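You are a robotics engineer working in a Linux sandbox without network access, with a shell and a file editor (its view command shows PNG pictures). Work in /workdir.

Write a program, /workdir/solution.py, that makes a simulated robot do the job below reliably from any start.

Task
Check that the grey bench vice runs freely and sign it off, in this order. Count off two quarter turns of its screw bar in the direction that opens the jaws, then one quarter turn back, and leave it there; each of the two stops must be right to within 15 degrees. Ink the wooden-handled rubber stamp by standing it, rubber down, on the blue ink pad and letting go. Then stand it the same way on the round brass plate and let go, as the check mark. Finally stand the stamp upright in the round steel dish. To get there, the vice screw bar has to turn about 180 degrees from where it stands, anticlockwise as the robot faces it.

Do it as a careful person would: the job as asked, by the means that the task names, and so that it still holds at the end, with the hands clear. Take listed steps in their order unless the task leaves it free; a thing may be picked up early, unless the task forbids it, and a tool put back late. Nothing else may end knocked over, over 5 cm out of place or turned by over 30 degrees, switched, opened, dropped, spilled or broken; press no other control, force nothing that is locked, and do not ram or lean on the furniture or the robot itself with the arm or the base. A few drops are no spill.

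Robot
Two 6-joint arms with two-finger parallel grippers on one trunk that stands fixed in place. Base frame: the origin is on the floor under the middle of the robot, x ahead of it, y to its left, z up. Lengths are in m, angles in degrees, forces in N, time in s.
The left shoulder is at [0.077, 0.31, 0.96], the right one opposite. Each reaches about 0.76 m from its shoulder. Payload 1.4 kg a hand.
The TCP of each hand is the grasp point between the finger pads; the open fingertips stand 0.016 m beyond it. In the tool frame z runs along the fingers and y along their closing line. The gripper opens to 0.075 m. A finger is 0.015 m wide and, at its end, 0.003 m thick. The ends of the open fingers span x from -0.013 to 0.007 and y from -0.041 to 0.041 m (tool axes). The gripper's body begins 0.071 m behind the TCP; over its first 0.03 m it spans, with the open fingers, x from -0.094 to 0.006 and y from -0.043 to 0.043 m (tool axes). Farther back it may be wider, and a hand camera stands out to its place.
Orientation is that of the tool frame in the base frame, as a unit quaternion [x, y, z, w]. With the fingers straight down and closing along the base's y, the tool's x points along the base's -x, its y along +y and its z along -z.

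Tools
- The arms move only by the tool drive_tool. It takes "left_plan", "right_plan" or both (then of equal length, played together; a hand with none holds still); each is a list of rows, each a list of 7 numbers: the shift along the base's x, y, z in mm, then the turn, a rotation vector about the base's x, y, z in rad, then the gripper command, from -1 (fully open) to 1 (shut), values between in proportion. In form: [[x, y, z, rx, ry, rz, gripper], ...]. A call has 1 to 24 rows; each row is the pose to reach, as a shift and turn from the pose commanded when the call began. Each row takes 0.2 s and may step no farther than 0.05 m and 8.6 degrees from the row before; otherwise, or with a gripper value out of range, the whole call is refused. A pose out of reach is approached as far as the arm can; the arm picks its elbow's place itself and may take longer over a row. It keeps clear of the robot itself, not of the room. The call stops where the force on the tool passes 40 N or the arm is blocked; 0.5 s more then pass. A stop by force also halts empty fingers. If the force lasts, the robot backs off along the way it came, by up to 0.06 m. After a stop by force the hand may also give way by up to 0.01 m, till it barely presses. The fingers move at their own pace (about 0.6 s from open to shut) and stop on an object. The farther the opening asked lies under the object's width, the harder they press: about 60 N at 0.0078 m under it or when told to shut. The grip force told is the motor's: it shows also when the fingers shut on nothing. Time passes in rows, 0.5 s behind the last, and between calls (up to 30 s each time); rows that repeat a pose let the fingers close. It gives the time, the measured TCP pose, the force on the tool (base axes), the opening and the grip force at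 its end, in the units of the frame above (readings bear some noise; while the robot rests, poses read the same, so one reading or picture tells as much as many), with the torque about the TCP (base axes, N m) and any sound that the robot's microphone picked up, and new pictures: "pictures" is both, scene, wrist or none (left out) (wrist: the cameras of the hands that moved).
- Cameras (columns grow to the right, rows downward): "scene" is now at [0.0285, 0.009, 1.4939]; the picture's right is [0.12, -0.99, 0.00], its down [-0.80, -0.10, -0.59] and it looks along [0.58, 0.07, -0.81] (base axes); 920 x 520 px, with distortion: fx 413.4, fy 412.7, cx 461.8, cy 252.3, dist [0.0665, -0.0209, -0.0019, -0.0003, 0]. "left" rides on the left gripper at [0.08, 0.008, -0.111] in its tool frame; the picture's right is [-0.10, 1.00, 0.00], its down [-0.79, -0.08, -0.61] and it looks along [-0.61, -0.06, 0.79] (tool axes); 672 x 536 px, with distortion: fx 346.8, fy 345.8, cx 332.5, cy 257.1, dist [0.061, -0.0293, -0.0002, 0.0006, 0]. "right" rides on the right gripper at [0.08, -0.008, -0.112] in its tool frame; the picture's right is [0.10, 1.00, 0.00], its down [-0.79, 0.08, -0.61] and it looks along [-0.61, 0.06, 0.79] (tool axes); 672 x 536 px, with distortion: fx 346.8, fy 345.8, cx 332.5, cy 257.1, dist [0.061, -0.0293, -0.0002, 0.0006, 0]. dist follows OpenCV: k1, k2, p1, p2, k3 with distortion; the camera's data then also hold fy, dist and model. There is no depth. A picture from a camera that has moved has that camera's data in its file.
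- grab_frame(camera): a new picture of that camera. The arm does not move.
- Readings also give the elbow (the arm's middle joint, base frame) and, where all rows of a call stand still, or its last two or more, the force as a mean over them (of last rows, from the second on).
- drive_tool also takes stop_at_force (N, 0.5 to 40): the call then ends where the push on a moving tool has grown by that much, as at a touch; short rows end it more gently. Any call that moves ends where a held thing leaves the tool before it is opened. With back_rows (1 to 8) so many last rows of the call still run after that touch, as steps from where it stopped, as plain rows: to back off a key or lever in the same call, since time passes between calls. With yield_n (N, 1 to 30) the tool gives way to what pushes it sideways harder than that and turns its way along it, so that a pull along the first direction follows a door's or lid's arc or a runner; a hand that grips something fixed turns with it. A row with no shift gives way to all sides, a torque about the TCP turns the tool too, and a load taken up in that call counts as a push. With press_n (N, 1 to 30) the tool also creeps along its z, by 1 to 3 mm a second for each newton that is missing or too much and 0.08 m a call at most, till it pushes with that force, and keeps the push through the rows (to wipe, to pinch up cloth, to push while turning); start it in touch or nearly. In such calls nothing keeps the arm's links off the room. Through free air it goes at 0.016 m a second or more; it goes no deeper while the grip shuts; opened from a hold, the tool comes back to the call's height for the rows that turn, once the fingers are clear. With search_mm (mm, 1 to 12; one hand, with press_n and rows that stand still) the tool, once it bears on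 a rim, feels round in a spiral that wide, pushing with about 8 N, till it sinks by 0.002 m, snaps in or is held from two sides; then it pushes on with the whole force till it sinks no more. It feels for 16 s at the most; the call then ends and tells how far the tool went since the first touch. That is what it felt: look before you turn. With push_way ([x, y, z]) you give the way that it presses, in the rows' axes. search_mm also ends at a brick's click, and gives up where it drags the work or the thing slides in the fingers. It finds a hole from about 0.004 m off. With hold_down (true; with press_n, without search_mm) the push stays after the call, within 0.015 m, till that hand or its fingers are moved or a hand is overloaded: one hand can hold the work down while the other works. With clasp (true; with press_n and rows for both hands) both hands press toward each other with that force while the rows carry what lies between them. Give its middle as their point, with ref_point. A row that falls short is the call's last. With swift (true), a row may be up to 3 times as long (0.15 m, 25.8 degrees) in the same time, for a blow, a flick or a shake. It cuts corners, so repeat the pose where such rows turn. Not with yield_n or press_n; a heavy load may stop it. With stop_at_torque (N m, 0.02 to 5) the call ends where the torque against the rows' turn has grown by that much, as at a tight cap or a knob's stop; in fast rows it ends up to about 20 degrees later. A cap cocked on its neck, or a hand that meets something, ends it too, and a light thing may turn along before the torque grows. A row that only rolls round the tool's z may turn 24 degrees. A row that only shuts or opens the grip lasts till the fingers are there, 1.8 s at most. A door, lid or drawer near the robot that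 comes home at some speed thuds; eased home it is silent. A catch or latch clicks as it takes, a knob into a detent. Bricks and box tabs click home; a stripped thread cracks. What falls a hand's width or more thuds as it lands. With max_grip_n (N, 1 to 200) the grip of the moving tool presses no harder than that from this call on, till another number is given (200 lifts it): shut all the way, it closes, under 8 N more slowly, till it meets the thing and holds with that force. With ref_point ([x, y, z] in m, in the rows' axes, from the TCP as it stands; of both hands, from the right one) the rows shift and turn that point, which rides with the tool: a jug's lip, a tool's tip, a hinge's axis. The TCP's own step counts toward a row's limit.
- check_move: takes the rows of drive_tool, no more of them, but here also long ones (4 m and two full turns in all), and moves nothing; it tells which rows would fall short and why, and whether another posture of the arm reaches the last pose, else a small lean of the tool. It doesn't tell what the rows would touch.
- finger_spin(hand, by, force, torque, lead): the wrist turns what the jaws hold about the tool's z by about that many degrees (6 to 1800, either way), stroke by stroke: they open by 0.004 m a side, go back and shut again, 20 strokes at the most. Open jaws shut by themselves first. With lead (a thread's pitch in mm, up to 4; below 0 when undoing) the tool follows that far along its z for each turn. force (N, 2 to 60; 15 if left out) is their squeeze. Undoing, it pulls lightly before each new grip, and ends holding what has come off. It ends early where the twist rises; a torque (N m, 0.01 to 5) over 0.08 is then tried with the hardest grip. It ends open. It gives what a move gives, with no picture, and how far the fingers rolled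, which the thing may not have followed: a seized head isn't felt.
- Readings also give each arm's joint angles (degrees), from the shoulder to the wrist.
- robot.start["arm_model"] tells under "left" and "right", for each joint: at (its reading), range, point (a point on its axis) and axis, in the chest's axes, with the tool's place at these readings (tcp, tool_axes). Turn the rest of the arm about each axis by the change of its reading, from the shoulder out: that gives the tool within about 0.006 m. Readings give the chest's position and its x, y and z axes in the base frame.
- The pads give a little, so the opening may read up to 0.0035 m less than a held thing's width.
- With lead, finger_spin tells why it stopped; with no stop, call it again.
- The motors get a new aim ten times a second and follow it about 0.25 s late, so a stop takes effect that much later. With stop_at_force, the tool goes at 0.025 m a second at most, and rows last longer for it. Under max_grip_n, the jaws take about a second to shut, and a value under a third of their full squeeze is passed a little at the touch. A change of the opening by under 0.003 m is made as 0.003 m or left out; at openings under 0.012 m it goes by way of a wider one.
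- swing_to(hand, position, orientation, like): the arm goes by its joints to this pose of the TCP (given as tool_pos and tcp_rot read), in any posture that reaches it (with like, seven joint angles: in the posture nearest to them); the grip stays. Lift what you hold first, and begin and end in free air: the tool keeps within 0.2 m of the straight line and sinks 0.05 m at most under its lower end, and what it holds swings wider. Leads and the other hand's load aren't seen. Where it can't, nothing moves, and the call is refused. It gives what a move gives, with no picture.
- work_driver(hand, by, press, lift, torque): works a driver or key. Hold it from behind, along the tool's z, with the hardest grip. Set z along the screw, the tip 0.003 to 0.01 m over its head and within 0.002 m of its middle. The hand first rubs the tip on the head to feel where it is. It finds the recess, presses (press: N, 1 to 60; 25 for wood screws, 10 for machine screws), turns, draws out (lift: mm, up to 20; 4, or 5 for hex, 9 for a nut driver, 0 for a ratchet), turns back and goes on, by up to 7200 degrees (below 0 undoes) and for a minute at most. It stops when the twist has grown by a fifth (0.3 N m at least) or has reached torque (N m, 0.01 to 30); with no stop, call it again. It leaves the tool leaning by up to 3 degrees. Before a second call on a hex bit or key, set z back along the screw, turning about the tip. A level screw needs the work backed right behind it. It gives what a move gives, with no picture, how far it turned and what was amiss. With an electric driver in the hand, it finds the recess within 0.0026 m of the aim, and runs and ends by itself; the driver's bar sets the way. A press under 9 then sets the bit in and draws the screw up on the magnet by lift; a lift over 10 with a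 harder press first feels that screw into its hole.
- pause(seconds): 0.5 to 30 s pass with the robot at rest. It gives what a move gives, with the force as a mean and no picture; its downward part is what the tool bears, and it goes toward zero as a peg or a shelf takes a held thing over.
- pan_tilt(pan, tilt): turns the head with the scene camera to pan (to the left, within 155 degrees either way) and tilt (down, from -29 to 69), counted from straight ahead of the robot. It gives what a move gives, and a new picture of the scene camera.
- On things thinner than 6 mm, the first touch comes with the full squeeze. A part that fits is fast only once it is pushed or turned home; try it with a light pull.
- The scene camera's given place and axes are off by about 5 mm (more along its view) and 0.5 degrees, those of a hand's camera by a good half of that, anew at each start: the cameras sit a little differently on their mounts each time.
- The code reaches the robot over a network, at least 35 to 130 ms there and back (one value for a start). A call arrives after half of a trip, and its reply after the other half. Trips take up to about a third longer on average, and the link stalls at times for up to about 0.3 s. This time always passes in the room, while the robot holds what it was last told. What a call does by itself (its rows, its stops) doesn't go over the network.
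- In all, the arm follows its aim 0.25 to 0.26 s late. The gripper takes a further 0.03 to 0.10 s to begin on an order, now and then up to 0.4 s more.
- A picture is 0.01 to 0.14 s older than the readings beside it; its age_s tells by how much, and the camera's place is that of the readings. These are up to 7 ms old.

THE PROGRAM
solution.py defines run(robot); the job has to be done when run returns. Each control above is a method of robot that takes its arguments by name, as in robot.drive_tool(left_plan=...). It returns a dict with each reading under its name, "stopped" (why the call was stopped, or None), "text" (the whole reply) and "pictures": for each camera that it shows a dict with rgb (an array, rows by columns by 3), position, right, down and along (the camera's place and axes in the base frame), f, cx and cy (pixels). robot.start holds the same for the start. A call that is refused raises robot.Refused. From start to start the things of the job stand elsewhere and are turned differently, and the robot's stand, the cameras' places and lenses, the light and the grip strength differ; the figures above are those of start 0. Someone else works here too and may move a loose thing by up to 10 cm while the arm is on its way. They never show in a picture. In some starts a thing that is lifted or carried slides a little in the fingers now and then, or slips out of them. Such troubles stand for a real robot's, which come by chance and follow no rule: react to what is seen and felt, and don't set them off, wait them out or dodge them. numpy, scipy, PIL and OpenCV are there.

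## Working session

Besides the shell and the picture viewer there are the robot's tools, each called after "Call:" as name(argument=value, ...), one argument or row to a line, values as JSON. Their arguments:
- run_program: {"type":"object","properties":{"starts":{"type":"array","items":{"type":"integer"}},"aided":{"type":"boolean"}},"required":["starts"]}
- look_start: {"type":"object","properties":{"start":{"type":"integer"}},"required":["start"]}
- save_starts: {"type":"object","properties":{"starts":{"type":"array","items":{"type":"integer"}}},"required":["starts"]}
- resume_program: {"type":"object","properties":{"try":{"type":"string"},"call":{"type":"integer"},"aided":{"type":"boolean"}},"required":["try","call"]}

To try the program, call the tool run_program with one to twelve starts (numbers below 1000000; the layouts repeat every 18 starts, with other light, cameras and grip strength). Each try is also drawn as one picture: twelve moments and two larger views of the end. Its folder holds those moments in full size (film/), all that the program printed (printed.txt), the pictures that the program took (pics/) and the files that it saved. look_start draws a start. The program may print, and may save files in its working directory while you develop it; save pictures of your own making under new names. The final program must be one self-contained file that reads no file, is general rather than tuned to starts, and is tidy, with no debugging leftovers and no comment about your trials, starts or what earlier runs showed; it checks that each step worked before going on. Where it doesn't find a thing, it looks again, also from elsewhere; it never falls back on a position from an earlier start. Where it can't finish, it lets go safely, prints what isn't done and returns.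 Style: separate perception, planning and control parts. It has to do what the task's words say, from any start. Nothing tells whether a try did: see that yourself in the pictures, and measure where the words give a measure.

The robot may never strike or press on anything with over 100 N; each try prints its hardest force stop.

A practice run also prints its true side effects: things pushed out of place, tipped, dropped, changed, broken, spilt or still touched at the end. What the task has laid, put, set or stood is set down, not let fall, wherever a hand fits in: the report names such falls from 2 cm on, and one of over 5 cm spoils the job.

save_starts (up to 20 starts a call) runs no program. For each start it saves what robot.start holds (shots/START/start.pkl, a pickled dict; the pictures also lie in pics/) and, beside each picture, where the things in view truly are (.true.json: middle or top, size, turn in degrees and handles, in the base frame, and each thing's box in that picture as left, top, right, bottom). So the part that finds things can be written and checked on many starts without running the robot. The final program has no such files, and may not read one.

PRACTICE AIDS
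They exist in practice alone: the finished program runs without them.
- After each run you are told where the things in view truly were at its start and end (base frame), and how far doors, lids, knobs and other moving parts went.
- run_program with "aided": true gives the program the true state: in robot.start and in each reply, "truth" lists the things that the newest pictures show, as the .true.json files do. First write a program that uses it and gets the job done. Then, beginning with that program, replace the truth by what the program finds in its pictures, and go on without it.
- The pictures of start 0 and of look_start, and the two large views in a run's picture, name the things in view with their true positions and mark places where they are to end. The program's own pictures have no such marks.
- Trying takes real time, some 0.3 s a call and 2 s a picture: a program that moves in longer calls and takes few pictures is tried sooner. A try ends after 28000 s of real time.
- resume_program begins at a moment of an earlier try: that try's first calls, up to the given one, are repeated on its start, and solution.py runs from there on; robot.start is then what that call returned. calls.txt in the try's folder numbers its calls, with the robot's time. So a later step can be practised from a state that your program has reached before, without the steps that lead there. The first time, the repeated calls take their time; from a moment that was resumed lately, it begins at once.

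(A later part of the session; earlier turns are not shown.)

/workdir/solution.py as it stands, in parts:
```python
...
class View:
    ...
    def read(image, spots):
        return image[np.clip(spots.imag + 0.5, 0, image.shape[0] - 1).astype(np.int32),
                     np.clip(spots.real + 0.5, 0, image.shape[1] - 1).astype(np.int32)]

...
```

```bash
cd /workdir && cat dev/c_plan.py dev/d_arm.py
```

```text
# ======================================================================================
# Planning
# ======================================================================================

CAMERA_IN_HAND = np.array([0.08, 0.0, -0.111])
SHOULDER_ROOM = 0.093            # the hand's camera can come no nearer to the shoulder
EASY_SLACK = 0.04                # nearer than this to full stretch, the arm swings widely
JOINT_LAG = np.array([0.8, 1.8, 1.8, 1.6, 0.9, 0.9])         # the most that friction and sag account for


class Kinematics:
    """Closed-form model of one arm: a swivel, three parallel hinges and a two-axis wrist."""

    def __init__(self, start, hand):
        model, joints = start["arm_model"][hand], [0, 1, 3, 4, 5, 6]
        chest = np.array(start["chest position"])
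        self.at = np.array(model["at"])[joints]
        self.limits = np.array(model["range"])[joints]
        self.points = np.array(model["point"])[joints] + chest
        self.axes = unit(np.array(model["axis"])[joints])
        self.tool = Pose(np.array(model["tcp"]) + chest, np.array(model["tool_axes"]).T)
        swivel, shoulder, elbow, hinge, bend, roll = self.points
        wrist = bend + self.axes[4] * ((roll - bend) @ self.axes[4])
        forearm = hinge - elbow
        self.mirror = np.sign(self.axes[0, 2])
        self.base = np.array([swivel[0], swivel[1], shoulder[2]])
        self.setback = np.linalg.norm((shoulder - swivel)[:2])
        self.links = [np.linalg.norm(v) for v in (elbow - shoulder, forearm, wrist - hinge)]
        self.wrist = self.tool.R.T @ (wrist - self.tool.p)
        self.kink = self.at[1] + self.at[2] - np.degrees(np.arctan2(np.hypot(*forearm[:2]), forearm[2]))

    def forward(self, angles):
        moved = Pose(np.zeros(3))
        for point, axis, change in zip(self.points, self.axes, angles - self.at):
            spin = about(axis, change)
            moved = moved @ Pose(point - spin @ point, spin)
        return moved @ self.tool

    def inverse(self, pose):
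        """Joint angles, and by how far the arm is short of full stretch."""
        upper, fore, last = self.links
        wrist = pose.p + pose.R @ self.wrist - self.base
        out = unit(wrist * [1, 1, 0])
        across = np.cross(UP, out)
        side = np.sum(pose.R[..., 2] * across, -1)
        link = unit(pose.R[..., 2] - side[..., None] * across)
        hinge = wrist - last * link
        ahead, height = np.sum(hinge * out, -1) - self.setback, hinge[..., 2]
        span = np.hypot(ahead, height)
        bend = np.arccos(np.clip((span ** 2 - upper ** 2 - fore ** 2) / (2 * upper * fore), -1, 1))
        q2 = np.degrees(np.arctan2(ahead, height) - np.arctan2(fore * np.sin(bend), upper + fore * np.cos(bend)))
        q3 = np.degrees(bend) + self.kink
        q4 = wrap(np.degrees(np.arctan2(np.sum(link * out, -1), link[..., 2])) - q2 - q3)
        pivot = np.cross(across, link)
        q1, q5, q6 = self.mirror * np.degrees([
            np.arctan2(out[..., 1], out[..., 0]), -np.arcsin(np.clip(side, -1, 1)),
            np.arctan2(-np.sum(pose.R[..., 1] * pivot, -1), np.sum(pose.R[..., 0] * pivot, -1))])
        return np.stack([q1, q2, q3, q4, 90 + q5, q6], -1), upper + fore - span

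    def room(self, pose):
        """Least room in degrees to a joint's limit, to full stretch, or from the hand's camera
        to the shoulder; 2 mm count as one degree."""
        angles, slack = self.inverse(pose)
        limits = np.minimum(angles - self.limits[:, 0], self.limits[:, 1] - angles).min(-1)
        camera = np.maximum(pose.p + pose.R @ CAMERA_IN_HAND - self.base, [-np.inf, -np.inf, 0])
        return np.minimum(limits, np.minimum(slack, np.linalg.norm(camera, axis=-1) - SHOULDER_ROOM) / 0.002)

    def lead(self, goal, aim, pose):
        """The pose to command for a goal if each joint goes on trailing as it trails its aim now."""
        lag = np.clip(self.inverse(aim)[0] - self.inverse(pose)[0], -JOINT_LAG, JOINT_LAG)
        return self.forward(self.inverse(goal)[0] + lag)

    def drawn_in(self, pose):
        """The pose, moved toward the shoulder if the arm would be too near to full stretch."""
        excess = np.clip(EASY_SLACK - self.inverse(pose)[1], 0, 0.05)
        return pose.shifted(excess[..., None] * unit((self.base - pose.p) * [1, 1, 0]))

    def heading_to(self, point):
        return float(np.degrees(np.arctan2(point[1] - self.base[1], point[0] - self.base[0])))

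    def sweep(self, start, goal):
        """Poses on the way from one pose to another by evenly turning joints."""
        first, last = self.inverse(start)[0], self.inverse(goal)[0]
        count = int(np.ceil(np.abs(last - first).max() / 5)) + 1
        return [self.forward(first + (last - first) * k / count) for k in range(1, count)] + [goal]

    def pace(self, start, goal, step):
        """Poses on a straight line, a step apart; closer where the big joints would turn fast."""
        shares = np.linspace(0, 1, 13)
        angles = np.array([self.inverse(start.toward(goal, share))[0][:3] for share in shares])
        length = max(np.linalg.norm(goal.p - start.p), np.linalg.norm(turn_of(goal.R @ start.R.T)) / 3.3, 1e-6)
        marks = np.cumsum([0, *np.maximum(length * shares[1], np.abs(np.diff(angles, axis=0)).max(1) / 130)])
        stops = np.linspace(0, marks[-1], int(np.ceil(marks[-1] / step)) + 1)[1:]
        return [start.toward(goal, share) for share in np.interp(stops, marks, shares)]


# The open hand as balls in the tool frame: x, y, z, radius.
HAND_BALLS = np.array([
    [0.000, 0.038, 0.008, 0.008], [0.000, -0.038, 0.008, 0.008],
    [-0.012, 0.046, -0.030, 0.020], [-0.012, -0.046, -0.030, 0.020],
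    [-0.022, 0.052, -0.060, 0.028], [-0.022, -0.052, -0.060, 0.028],
    [-0.044, 0.000, -0.100, 0.055], [-0.044, 0.000, -0.166, 0.045],
    [0.040, 0.000, -0.120, 0.015], [0.088, 0.000, -0.121, 0.024]])

KNOB_IN_HAND = np.array([-0.007, 0.0, -0.009])
BALL_IN_HAND = np.array([-0.003, 0.0, -0.002])
STANDOFF = 0.07                  # a grasp begins and ends this far back along the fingers
TRAVEL_Z = 1.06                  # height at which an empty hand passes over everything
TILTS = np.arange(20.0, 61.0, 5.0)
HEADINGS = np.arange(-120.0, 121.0, 5.0)
PAD_SKEW = 10.0                  # the stamp may stand this much askew on the pad
SLOPES = (-8.0, 190.0)           # the pinched end of the bar stays between these angles


def gaps_to_things(points, layout):
    """Distance from each point to the nearest of the pad, the plate, the dish and the vice."""
    gaps = []
    for thing, inner, outer, top in ((layout.pad, 0.0, PAD_RADIUS, PAD_Z + 0.002),
                                     (layout.plate, 0.0, PLATE_RADIUS, PLATE_Z),
                                     (layout.dish, DISH_RADIUS - 0.008, DISH_RADIUS, DISH_RIM_Z)):
        if thing is not None:
            radius = np.linalg.norm(points[..., :2] - thing.p[:2], axis=-1)
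            gaps.append(np.hypot(np.maximum(0, np.maximum(inner - radius, radius - outer)),
                                 np.maximum(0, points[..., 2] - top)))
    local = (points - layout.vice.p) @ layout.vice.R
    for middle, half in (([0.085, 0, 0], [0.10, 0.040, 0.085]), ([0.075, 0, 0], [0.03, 0.078, 0.078])):
        gaps.append(np.linalg.norm(np.maximum(np.abs(local - middle) - half, 0), axis=-1))
    return np.min(gaps, 0)


def hand_balls(pose):
    return pose.p[..., None, :] + np.einsum("...ij,kj->...ki", pose.R, HAND_BALLS[:, :3])


def clearance(pose, layout):
    """Least distance between the open hand and the bench or the known things on it."""
    balls = hand_balls(pose)
    return (np.minimum(balls[..., 2] - BENCH_Z, gaps_to_things(balls, layout)) - HAND_BALLS[:, 3]).min(-1)


def overhang(pose, layout):
    """How far the fingers come into the space over the clutter, whose height isn't known."""
    distances = layout.clutter.query(hand_balls(pose)[..., :6, :2])[0]
    return np.maximum(HAND_BALLS[:6, 3] + 0.005 - distances, 0).max(-1)


def hidden(pose, point, layout):
    """How nearly the known things come between the hand's camera and a point, from 0 to 1."""
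    camera = (pose.p + pose.R @ CAMERA_IN_HAND)[..., None, :]
    line = camera + np.linspace(0, 0.7, 15)[:, None] * (point - camera)
    return np.clip(1 - gaps_to_things(line, layout).min(-1) / 0.012, 0, 1)


def park_pose(arm):
    heading = -50.0 * arm.mirror
    place = arm.base * [1, 1, 0] + about(UP, heading) @ [0.30, 0, TRAVEL_Z]
    return Pose(place, tool_axes(heading, 30.0))


def overhead(pose):
    """The pose at travelling height from which the hand comes down to a given one."""
    lifted = pose.backed(STANDOFF + 0.02)
    rise = np.maximum(TRAVEL_Z - lifted.p[..., 2], 0)
    return Pose(lifted.p + rise[..., None] * UP, turn(-0.2 * pose.R[..., 1]) @ pose.R)


def knob_grasp(knob, axes):
    """Tool pose that takes the stamp's knob at a given point."""
    return Pose(knob - axes @ KNOB_IN_HAND, axes)


def grasp_costs(arm, foot, layout):
    """Cost of holding a standing stamp at each tilt and heading; infinite where it can't be."""
    tilt, heading = (values.ravel() for values in np.meshgrid(TILTS, HEADINGS, indexing="ij"))
    grasp = knob_grasp(foot + KNOB_Z * UP, tool_axes(heading, tilt))
    poses = [grasp, arm.drawn_in(grasp.shifted(0.08 * UP)), grasp.backed(STANDOFF), overhead(grasp)]
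    room = np.min([arm.room(pose) for pose in poses], 0)
    clear = np.min([clearance(pose, layout) for pose in poses], 0)
    aside = np.abs(heading - arm.heading_to(foot))
    stretch = np.maximum(0, 1.5 * EASY_SLACK - arm.inverse(grasp.shifted(0.05 * UP))[1])
    cost = (np.interp(room, [2, 6, 18], [20, 1.8, 0]) + np.interp(clear, [0.005, 0.01, 0.03], [20, 2, 0])
            + 100 * overhang(grasp, layout) + 5 * hidden(grasp, foot, layout)
            + (stretch / 0.015) ** 2 + ((tilt - 32) / 22) ** 2 + (aside / 60) ** 2)
    for place, axes in layout.missed:
        if np.linalg.norm(place - foot) < 0.02:
            cost += 5 * (grasp.R[..., 2] @ axes[:, 2] > np.cos(np.radians(14)))
    return np.where((room > 2) & (clear > 0.005) & (aside < 80), cost, np.inf).reshape(len(TILTS), -1)


def carry_height(layout, start, goal):
    """Height of the stamp's rubber at which it passes over all that lies between two points."""
    way, height = np.linspace(start, goal, 20), PAD_Z + 0.028
    for thing, middle, radius, top in ((layout.dish, [0, 0, 0], DISH_RADIUS, DISH_RIM_Z),
                                       (layout.vice, [0.08, 0, 0], 0.085, HUB_Z + 0.078)):
        if thing is not None and np.linalg.norm((way - thing.carry(middle))[:, :2], axis=1).min() < radius + STAMP_RADIUS + 0.01:
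            height = max(height, top + 0.034)
    return height


@dataclass
class Transfer:
    """One carry of the stamp: the hand, the tool's axes at the grasp, and where to."""
    hand: str
    axes: np.ndarray
    goal: Pose
    final: bool


def transfer_costs(start, end):
    """For two sets of grasp costs: the cheapest carry for each change of the stamp's yaw.

    Changes go in steps of HEADINGS, modulo the half turn that leaves the stamp the same.
    Gives the costs and the (hand, tilt, first heading, last heading) that they belong to.
    """
    steps = int(round(180 / (HEADINGS[1] - HEADINGS[0])))
    first, last = np.meshgrid(np.arange(len(HEADINGS)), np.arange(len(HEADINGS)), indexing="ij")
    change = (last - first) % steps
    costs, ways = np.full(steps, np.inf), [None] * steps
    for hand in start:
        both = start[hand][:, :, None] + end[hand][:, None, :]
        best, tilt = both.min(0) + np.abs(HEADINGS[last] - HEADINGS[first]) / 200, both.argmin(0)
        for i, j in zip(*np.nonzero(np.isfinite(best))):
            if best[i, j] < costs[change[i, j]]:
                costs[change[i, j]] = best[i, j]
                ways[change[i, j]] = (hand, TILTS[tilt[i, j]], HEADINGS[i], HEADINGS[j])
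    return costs, ways


def plan_transfer(arms, layout, target, aligned):
    """The next carry that brings the stamp to a target (in line with it, if aligned).

    Where no single grasp serves at both ends, the stamp goes by way of a bare spot of the
    bench, at which it is taken anew, once or twice, by either hand.
    """
    stamp, step, regrasp = layout.stamp, HEADINGS[1] - HEADINGS[0], 4.0

    def costs_at(foot):
        return {hand: grasp_costs(arm, foot, layout) for hand, arm in arms.items()}

    def transfer(way, foot, final):
        hand, tilt, first, last = way
        return Transfer(hand, tool_axes(first, tilt), standing(*foot, stamp.yaw + last - first), final)

    def effort(start, goal):
        return 10 * np.linalg.norm(goal - start) + 100 * (carry_height(layout, start, goal) - PAD_Z)

    def chained(carry, onward):
        """Cost to the end from each yaw, by one carry and what follows it."""
        return np.array([np.min(carry + np.roll(onward, -k)) for k in range(len(carry))])

    here, there = costs_at(stamp.p), costs_at(target.p)
    direct, ways = transfer_costs(here, there)
    skew = np.abs(wrap(stamp.yaw + step * np.arange(len(direct)) - target.yaw, 180)) * aligned
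    ending = np.where(skew <= PAD_SKEW, (skew / 6) ** 2, np.inf)
    best = np.argmin(direct + ending)
    least, choice = (direct + ending)[best], None
    if np.isfinite(least):
        choice = transfer(ways[best], target.p, True)
    if least < regrasp:
        return choice
    for spot in [*layout.bare, stamp.p]:
        between = costs_at(spot)
        first, ways = transfer_costs(here, between)
        onward = chained(transfer_costs(between, there)[0], ending)
        onward = np.minimum(onward, regrasp + chained(transfer_costs(between, between)[0], onward))
        total = first + onward + regrasp + effort(stamp.p, spot) + effort(spot, target.p) - effort(stamp.p, target.p)
        if total.min() < least:
            least, choice = total.min(), transfer(ways[np.argmin(total)], spot, False)
    if choice is None:
        raise Trouble("no hand can take the stamp there")
    return choice


def stands_on(stamp, surface, aligned):
    """Whether the stamp stands well within a surface (and in line with it, if aligned)."""
    local = surface.inverse() @ stamp
    if aligned:
        return abs(local.p[0]) < 0.022 and abs(local.p[1]) < 0.018 and abs(wrap(local.yaw, 180)) < 2.5 * PAD_SKEW
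    return np.linalg.norm(local.p) < 0.022


def ball_at(slope):
    return BAR_BALL * np.array([0, -np.cos(np.radians(slope)), np.sin(np.radians(slope))])


def bar_grasp(vice, slope, fingers):
    """Tool pose that pinches the end of the screw bar that stands at a slope."""
    closing = unit(np.cross(vice.R @ ball_at(slope), fingers))
    axes = np.column_stack([np.cross(closing, fingers), closing, fingers])
    return Pose(vice.carry(ball_at(slope)) - axes @ BALL_IN_HAND, axes)


def bar_lookouts(arm, vice, slope):
    """Tool poses close over one end of the bar from which the hand's camera faces the vice."""
    shifts = [[0, 0, 0], [0, -0.03, 0.015], [-0.005, 0.03, 0.015], [0, -0.06, 0.015], [-0.01, 0, 0.04], [0, -0.08, 0.03]]
    places = vice.carry([-0.045, 0, 0.075] + ball_at(slope) * [0, 0.7, 0.15] + shifts)
    poses = [Pose(place, tool_axes((vice.yaw + arm.heading_to(place)) / 2, 45.0)) for place in places]
    poses = [pose for pose in poses if min(arm.room(pose), arm.room(overhead(pose))) > 4]
    if not poses:
        raise Trouble("the hand can't get a view of the screw bar")
    return poses


def plan_crank(arms, vice):
    """The hand and the direction of its fingers, as square to the bar as the joints allow."""
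    best, choice = -np.inf, None
    for hand, arm in arms.items():
        for _, tilt, aside in grid([0], np.arange(36.0, 53.0, 4.0), np.arange(-25.0, 26.0, 5.0)):
            fingers = tool_axes(vice.yaw + aside, tilt)[:, 2]
            poses = [bar_grasp(vice, slope, fingers) for slope in np.linspace(*SLOPES, 12)]
            room = min(min(arm.room(pose), arm.room(pose.backed(0.04))) for pose in poses)
            merit = min(room, 10) + 0.3 * tilt - 0.1 * abs(aside)
            if room > 2 and merit > best:
                best, choice = merit, (hand, fingers)
    if choice is None:
        raise Trouble("the screw bar is out of reach")
    return choice


# ======================================================================================
# Control
# ======================================================================================

FULL_GAP = 0.075
FULL_GRIP = 200
ATTEMPTS = 7
HEAD_POSES = ((0, 56), (-15, 52), (12, 60), (-30, 60), (0, 45))          # pan and tilt


class Arm:
    """One arm. Keeps track of the commanded pose, which drive_tool's rows start from."""

    def __init__(self, robot, hand):
        self.robot, self.hand = robot, hand
        self.model = Kinematics(robot.start, hand)
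        self.reply = robot.start
        self.aim = self.pose
        self.opening = FULL_GAP

    @property
    def pose(self):
        return Pose(np.array(self.reply[self.hand + "_tool_pos"]),
                    Rotation.from_quat(self.reply[self.hand + "_tcp_rot"]).as_matrix())

    @property
    def gap(self):
        return self.reply[self.hand + "_finger_gap"]

    def follow(self, poses, step=0.04, **options):
        """Go through the poses in straight lines. Start and stop are eased, as a jerk sets the arm swinging."""
        way = [row for begin, end in zip([self.aim, *poses], poses) for row in self.model.pace(begin, end, step)]
        for first in range(0, len(way), 22):
            part = way[first:first + 22]
            moves = np.array([[*(1000 * (pose.p - self.aim.p)), *turn_of(pose.R @ self.aim.R.T)]
                              for pose in [self.aim] * 2 + part + part[-1:] * 2])
            rows = [[*move.tolist(), 1 - 2 * self.opening / FULL_GAP]
                    for move in (moves[:-2] + moves[1:-1] + moves[2:]) / 3]
            self.reply = self.robot.drive_tool(**{self.hand + "_plan": rows}, **options)
            stopped, short = self.reply["stopped"], "out of reach" in self.reply["text"]
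            if short:
                self.rest_at(self.pose)
            if stopped or short:
                self.aim = self.pose
                raise Trouble(stopped or f"a pose is out of the {self.hand} hand's reach")
            self.aim = part[-1]

    def rest_at(self, pose):
        """Set the commanded pose outright."""
        with suppress(self.robot.Refused):
            self.reply = self.robot.swing_to(hand=self.hand, position=pose.p.tolist(),
                                             orientation=Rotation.from_matrix(pose.R).as_quat().tolist(),
                                             like=self.reply[self.hand + "_joint angles"])

    def reach(self, pose, within, step=0.02, tries=5, **options):
        """Go to a pose, taking up the joints' friction and sag till the readings are there."""
        for _ in range(tries):
            if self.pose.distance(pose) < within:
                return
            self.follow([self.model.lead(pose, self.aim, self.pose)], step, **options)
            step = min(step, 0.008)

    def travel(self, pose):
        self.follow(self.model.sweep(self.aim, pose))

    def set_fingers(self, opening, **options):
        self.opening = opening
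        with suppress(Trouble):
            self.follow([self.aim] * 2, **options)

    def look(self):
        self.follow([self.aim], pictures="wrist")
        return View(self.reply["pictures"][self.hand])

    def withdraw(self):
        """Draw the empty hand back and up, and out of the head camera's view."""
        if self.aim.p[2] < TRAVEL_Z - 0.02:
            try:
                self.follow([overhead(self.aim)], step=0.025)
            except Trouble:
                self.follow([self.aim.shifted((TRAVEL_Z - self.aim.p[2]) * UP)], step=0.025)
        self.opening = FULL_GAP
        self.travel(park_pose(self.model))


class Crank:
    """Turns the screw bar by the ball at one of its ends."""
    OPENING, SQUEEZE, PUSH = 0.04, 20, 25

    def __init__(self, arm, fingers, vice, angle):
        self.arm, self.fingers, self.vice = arm, fingers, vice
        self.felt = None             # where the arm's own readings put the vice
        self.angle = angle           # of the bar, counted on through whole turns
        self.end = 0.0               # what the slope of the end in use lacks of that angle

    def approach(self):
        self.arm.opening = self.OPENING
        self.arm.travel(overhead(bar_lookouts(self.arm.model, self.vice, self.angle - self.end)[0]))
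        self.sight()

    def sight(self):
        """Measure the bar's angle, and the way to the vice, with the hand's camera."""
        for lookout in bar_lookouts(self.arm.model, self.vice, self.angle - self.end):
            with suppress(Trouble):
                self.arm.follow([lookout], step=0.03)
            view = self.arm.look()
            view.hide([self.arm.pose.carry(part) for part in finger_parts(self.arm.gap)])
            seen = locate_bar(view, self.vice, self.angle)
            if seen:
                (vice, self.angle), hand = seen, self.arm.pose.p
                felt = Pose(hand + self.vice.R @ vice.R.T @ (vice.p - hand), self.vice.R)
                self.felt = felt if self.felt is None else self.felt.toward(felt, 0.4)
                return
        raise Trouble("the screw bar can't be made out")

    def turn_to(self, goal):
        way = np.sign(goal - self.angle)
        for _ in range(ATTEMPTS):
            slope = self.angle - self.end
            if not SLOPES[0] <= goal - self.end <= SLOPES[1] and SLOPES[0] <= slope - 180 * way <= SLOPES[1]:
                self.end += 180 * way
                self.sight()
            self.stroke(np.clip(goal - self.end, *SLOPES))
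            self.sight()
            if -9 < way * (goal - self.angle) < 6:
                return
        raise Trouble("the screw bar doesn't come to its stop")

    def stroke(self, goal):
        """Pinch the bar's end, lead it round to a slope, let go and back off."""
        arm, start = self.arm, self.angle - self.end
        arm.follow([self.grasp(start).backed(0.04)], step=0.03)
        try:
            arm.reach(self.grasp(start), 0.002, step=0.015, stop_at_force=self.PUSH)
            arm.set_fingers(0.0, max_grip_n=self.SQUEEZE)
            for slopes in np.array_split(np.linspace(start, goal, int(abs(goal - start) / 5) + 2)[1:],
                                         int(abs(goal - start) / 100) + 1):
                self.lead(slopes)
            for _ in range(2):
                lag = goal - (self.angle - self.end)
                if 1.5 < np.sign(goal - start) * lag < 12:
                    slopes = slopes[-1:] + 0.75 * lag
                    self.lead(slopes)
        except Trouble as trouble:
            print(f"Taking the screw bar anew: {trouble}.")
        arm.set_fingers(self.OPENING, max_grip_n=FULL_GRIP)
        arm.follow([self.grasp(self.angle - self.end).backed(0.04)], step=0.015)

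    def lead(self, slopes):
        """Lead the pinched end through these slopes. Where it draws the hand tells where the hub is."""
        if not 0.005 < self.arm.gap < 0.016:
            raise Trouble("it isn't between the pads")
        try:
            self.arm.follow([self.grasp(slope) for slope in slopes], stop_at_force=self.PUSH)
        finally:
            ball = self.felt.inverse().carry(self.arm.pose.carry(BALL_IN_HAND))
            self.angle = self.end + 90 + np.degrees(np.arctan2(ball[1], ball[2]))
        self.felt = self.felt @ Pose(0.6 * (ball * [0, 1, 1] - ball_at(self.angle - self.end)))

    def grasp(self, slope):
        return bar_grasp(self.felt, slope, self.fingers)


class Carry:
    """Takes the stamp by its knob and stands it somewhere else."""

    def __init__(self, arm, layout, axes):
        self.arm, self.layout = arm, layout
        self.axes = axes             # the tool's axes that keep the stamp as it is meant to be
        self.held = None             # the stamp's pose in the hand
        self.origin = None           # where the stamp stood
        self.bias = None             # from where the head camera puts things to where the arm's readings do

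    @property
    def holding(self):
        return self.held is not None and 0.012 < self.arm.gap < 0.04

    @property
    def stamp(self):
        return self.arm.pose @ self.held

    def pick_up(self):
        arm, stamp = self.arm, self.layout.stamp

        def grasp():
            return knob_grasp(stamp.carry(KNOB_Z * UP), self.axes)

        def seen(spread):
            pose = locate(arm.look(), STAMP, stamp, spread, 0.40)
            if pose is None:
                raise Trouble("the stamp isn't where it was")
            return pose

        arm.travel(overhead(grasp()))
        arm.follow([grasp().backed(STANDOFF)])
        stamp = seen(ROUGHLY)
        arm.follow([grasp().backed(0.045), grasp()], step=0.02)
        arm.reach(grasp(), 0.004, step=0.008)
        stamp = seen(CLOSELY)
        arm.reach(grasp(), 0.002, step=0.008)
        arm.set_fingers(0.0)
        self.bias = np.clip(stamp.p - self.layout.stamp.p, -0.03, 0.03)
        self.origin, self.held = stamp.shifted(-self.bias), arm.pose.inverse() @ stamp
        if not self.holding:
            raise Trouble("the fingers missed the knob")

    def tool_for(self, foot):
        """The tool's pose that has the stamp's rubber at a point."""
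        if not self.holding:
            raise Trouble("the stamp slipped out of the fingers")
        return Pose(foot - self.axes @ self.held.p, self.axes)

    def bring(self, foot, within, **how):
        self.arm.reach(self.tool_for(foot), within, **how)

    def hoist(self, foot):
        """Take the stamp over a point, aiming so high that the arm's sag can't lower it on the way."""
        for sag in (0.02, 0.035):
            self.arm.follow([self.arm.model.drawn_in(self.tool_for(foot + sag * UP))], step=0.02)
            if self.stamp.p[2] > foot[2] - 0.008:
                return
        raise Trouble("the stamp doesn't come up high enough")

    def set_down(self, goal, shapes=None):
        """Stand the stamp at a goal. With shapes, the goal is the middle of a surface that looks so."""
        height = (carry_height(self.layout, self.stamp.p - self.bias, goal.p) + self.bias[2]) * UP
        goal = goal.shifted(self.bias)
        self.hoist(self.stamp.p * [1, 1, 0] + height)
        self.axes = about(UP, wrap(goal.yaw - self.stamp.yaw)) @ self.axes
        self.hoist(goal.p * [1, 1, 0] + height)
        self.bring(goal.p * [1, 1, 0] + height, 0.006)
        goal = self.sight(goal, shapes)
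        self.bring(goal.p + (self.stamp.p[2] - goal.p[2]) * UP, 0.008)
        self.bring(goal.p + 0.012 * UP, 0.003, step=0.012)
        goal = self.sight(goal, shapes)
        self.bring(goal.p + 0.012 * UP, 0.005, step=0.008)
        self.touch_down(goal.p - (0.002 if shapes else 0.006) * UP)

    def sight(self, goal, shapes):
        """Look how the stamp sits in the hand, allow for its lean, and give the goal as it is seen."""
        view = self.arm.look()
        for spread in (CLOSELY, LOOSELY):
            stamp = locate(view, STAMP, self.stamp, spread, 0.40)
            if stamp is not None:
                self.held = self.arm.pose.inverse() @ stamp
                break
        if shapes:
            view.hide([self.stamp.carry(part) for part in STAMP_HULL])
            goal = locate(view, shapes, goal, ROUGHLY, 0.5)
            if goal is None:
                raise Trouble("the place for the stamp isn't where it was")
        lean = np.cross(self.axes @ self.held.R[:, 2], goal.R[:, 2])
        if np.linalg.norm(lean) > np.radians(7):
            self.axes = turn(lean) @ self.axes
        return goal

    def touch_down(self, foot):
        """Lower the stamp till it bears on what is under it, and let go."""
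        with suppress(Trouble):
            self.bring(foot, 0.0015, step=0.006, tries=3)
        self.held = None
        self.arm.set_fingers(FULL_GAP)
```

```bash
cd /workdir && cat dev/e_job.py
```

```text
class Job:
    def __init__(self, robot):
        self.robot = robot
        self.arms = {hand: Arm(robot, hand) for hand in ("left", "right")}
        self.models = {hand: arm.model for hand, arm in self.arms.items()}
        self.layout = Layout()

    def survey(self, find, *needed):
        """Look with the head camera, in one direction after another, till the things are found."""
        for pan, tilt in HEAD_POSES:
            found = find(View(self.robot.pan_tilt(pan=pan, tilt=tilt)["pictures"]["scene"]))
            self.layout = replace(self.layout, **found)
            needed = [name for name in needed if name not in found]
            if not needed:
                return self.layout
        raise Trouble(f"the {needed[0]} can't be found")

    def work_vice(self):
        for arm in self.arms.values():
            arm.follow([arm.aim.shifted(0.10 * UP)])
            arm.travel(park_pose(arm.model))
        layout = self.survey(survey_vice, "vice")
        hand, fingers = plan_crank(self.models, layout.vice)
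        crank = Crank(self.arms[hand], fingers, layout.vice, layout.bar)
        try:
            crank.approach()
            stop = 0.25 * layout.bar + 0.75 * crank.angle + 180
            crank.turn_to(stop)
            crank.turn_to((stop + crank.angle) / 2 - 90)
        finally:
            crank.arm.withdraw()

    def stand_stamp(self, name):
        """Stand the stamp on the pad, on the plate or in the dish, and see that it stands there."""
        placed, aligned = False, name == "pad"
        for _ in range(ATTEMPTS):
            layout = self.survey(lambda view: survey_bench(view, self.layout), "stamp", name)
            surface = getattr(layout, name)
            if placed and stands_on(layout.stamp, surface, aligned):
                return
            transfer = plan_transfer(self.models, layout, surface, aligned)
            placed = self.carry_stamp(transfer, SURFACES[name][0] if transfer.final else None) and transfer.final
        raise Trouble(f"the stamp doesn't come to stand on the {name}")

    def carry_stamp(self, transfer, shapes):
        """Carry out one transfer; true if it went through. If not, the stamp is put back."""
        carry = Carry(self.arms[transfer.hand], self.layout, transfer.axes)
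        try:
            carry.pick_up()
            carry.set_down(transfer.goal, shapes)
            return True
        except Trouble as trouble:
            print(f"Looking again: {trouble}.")
            self.layout.missed += ((self.layout.stamp.p, transfer.axes),)
            if carry.holding:
                carry.set_down(carry.origin)
            return False
        finally:
            if carry.holding:
                carry.touch_down(carry.stamp.p * [1, 1, 0] + BENCH_Z * UP)
            carry.arm.withdraw()


def run(robot):
    job = Job(robot)
    steps = {"turning the vice's screw bar": job.work_vice,
             "inking the stamp": lambda: job.stand_stamp("pad"),
             "stamping the plate": lambda: job.stand_stamp("plate"),
             "standing the stamp in the dish": lambda: job.stand_stamp("dish")}
    for index, step in enumerate(steps.values()):
        try:
            step()
        except (Trouble, robot.Refused) as trouble:
            print(f"Stopped: {trouble}. Not done: {', '.join(list(steps)[index:])}.")
            return
    print("The vice is checked and signed off.")
```

```bash
cd /workdir && python3 -m pyflakes solution.py 2>&1 | head; awk 'length > 125 {print FILENAME": "FNR": "length}' solution.py; grep -n "open(\|pickle\|truth\|np.save\|imwrite" solution.py; python3 -c "import ast;ast.parse(open('solution.py').read())"; tail -3 solution.py; md5sum solution.py
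```

```text
python3.13: No module named pyflakes
solution.py: 337: 127
solution.py: 340: 133
solution.py: 425: 126
solution.py: 686: 129
            print(f"Stopped: {trouble}. Not done: {', '.join(list(steps)[index:])}.")
            return
    print("The vice is checked and signed off.")
cb02fb4c9a76c9ee22542f836a14539a  solution.py
```

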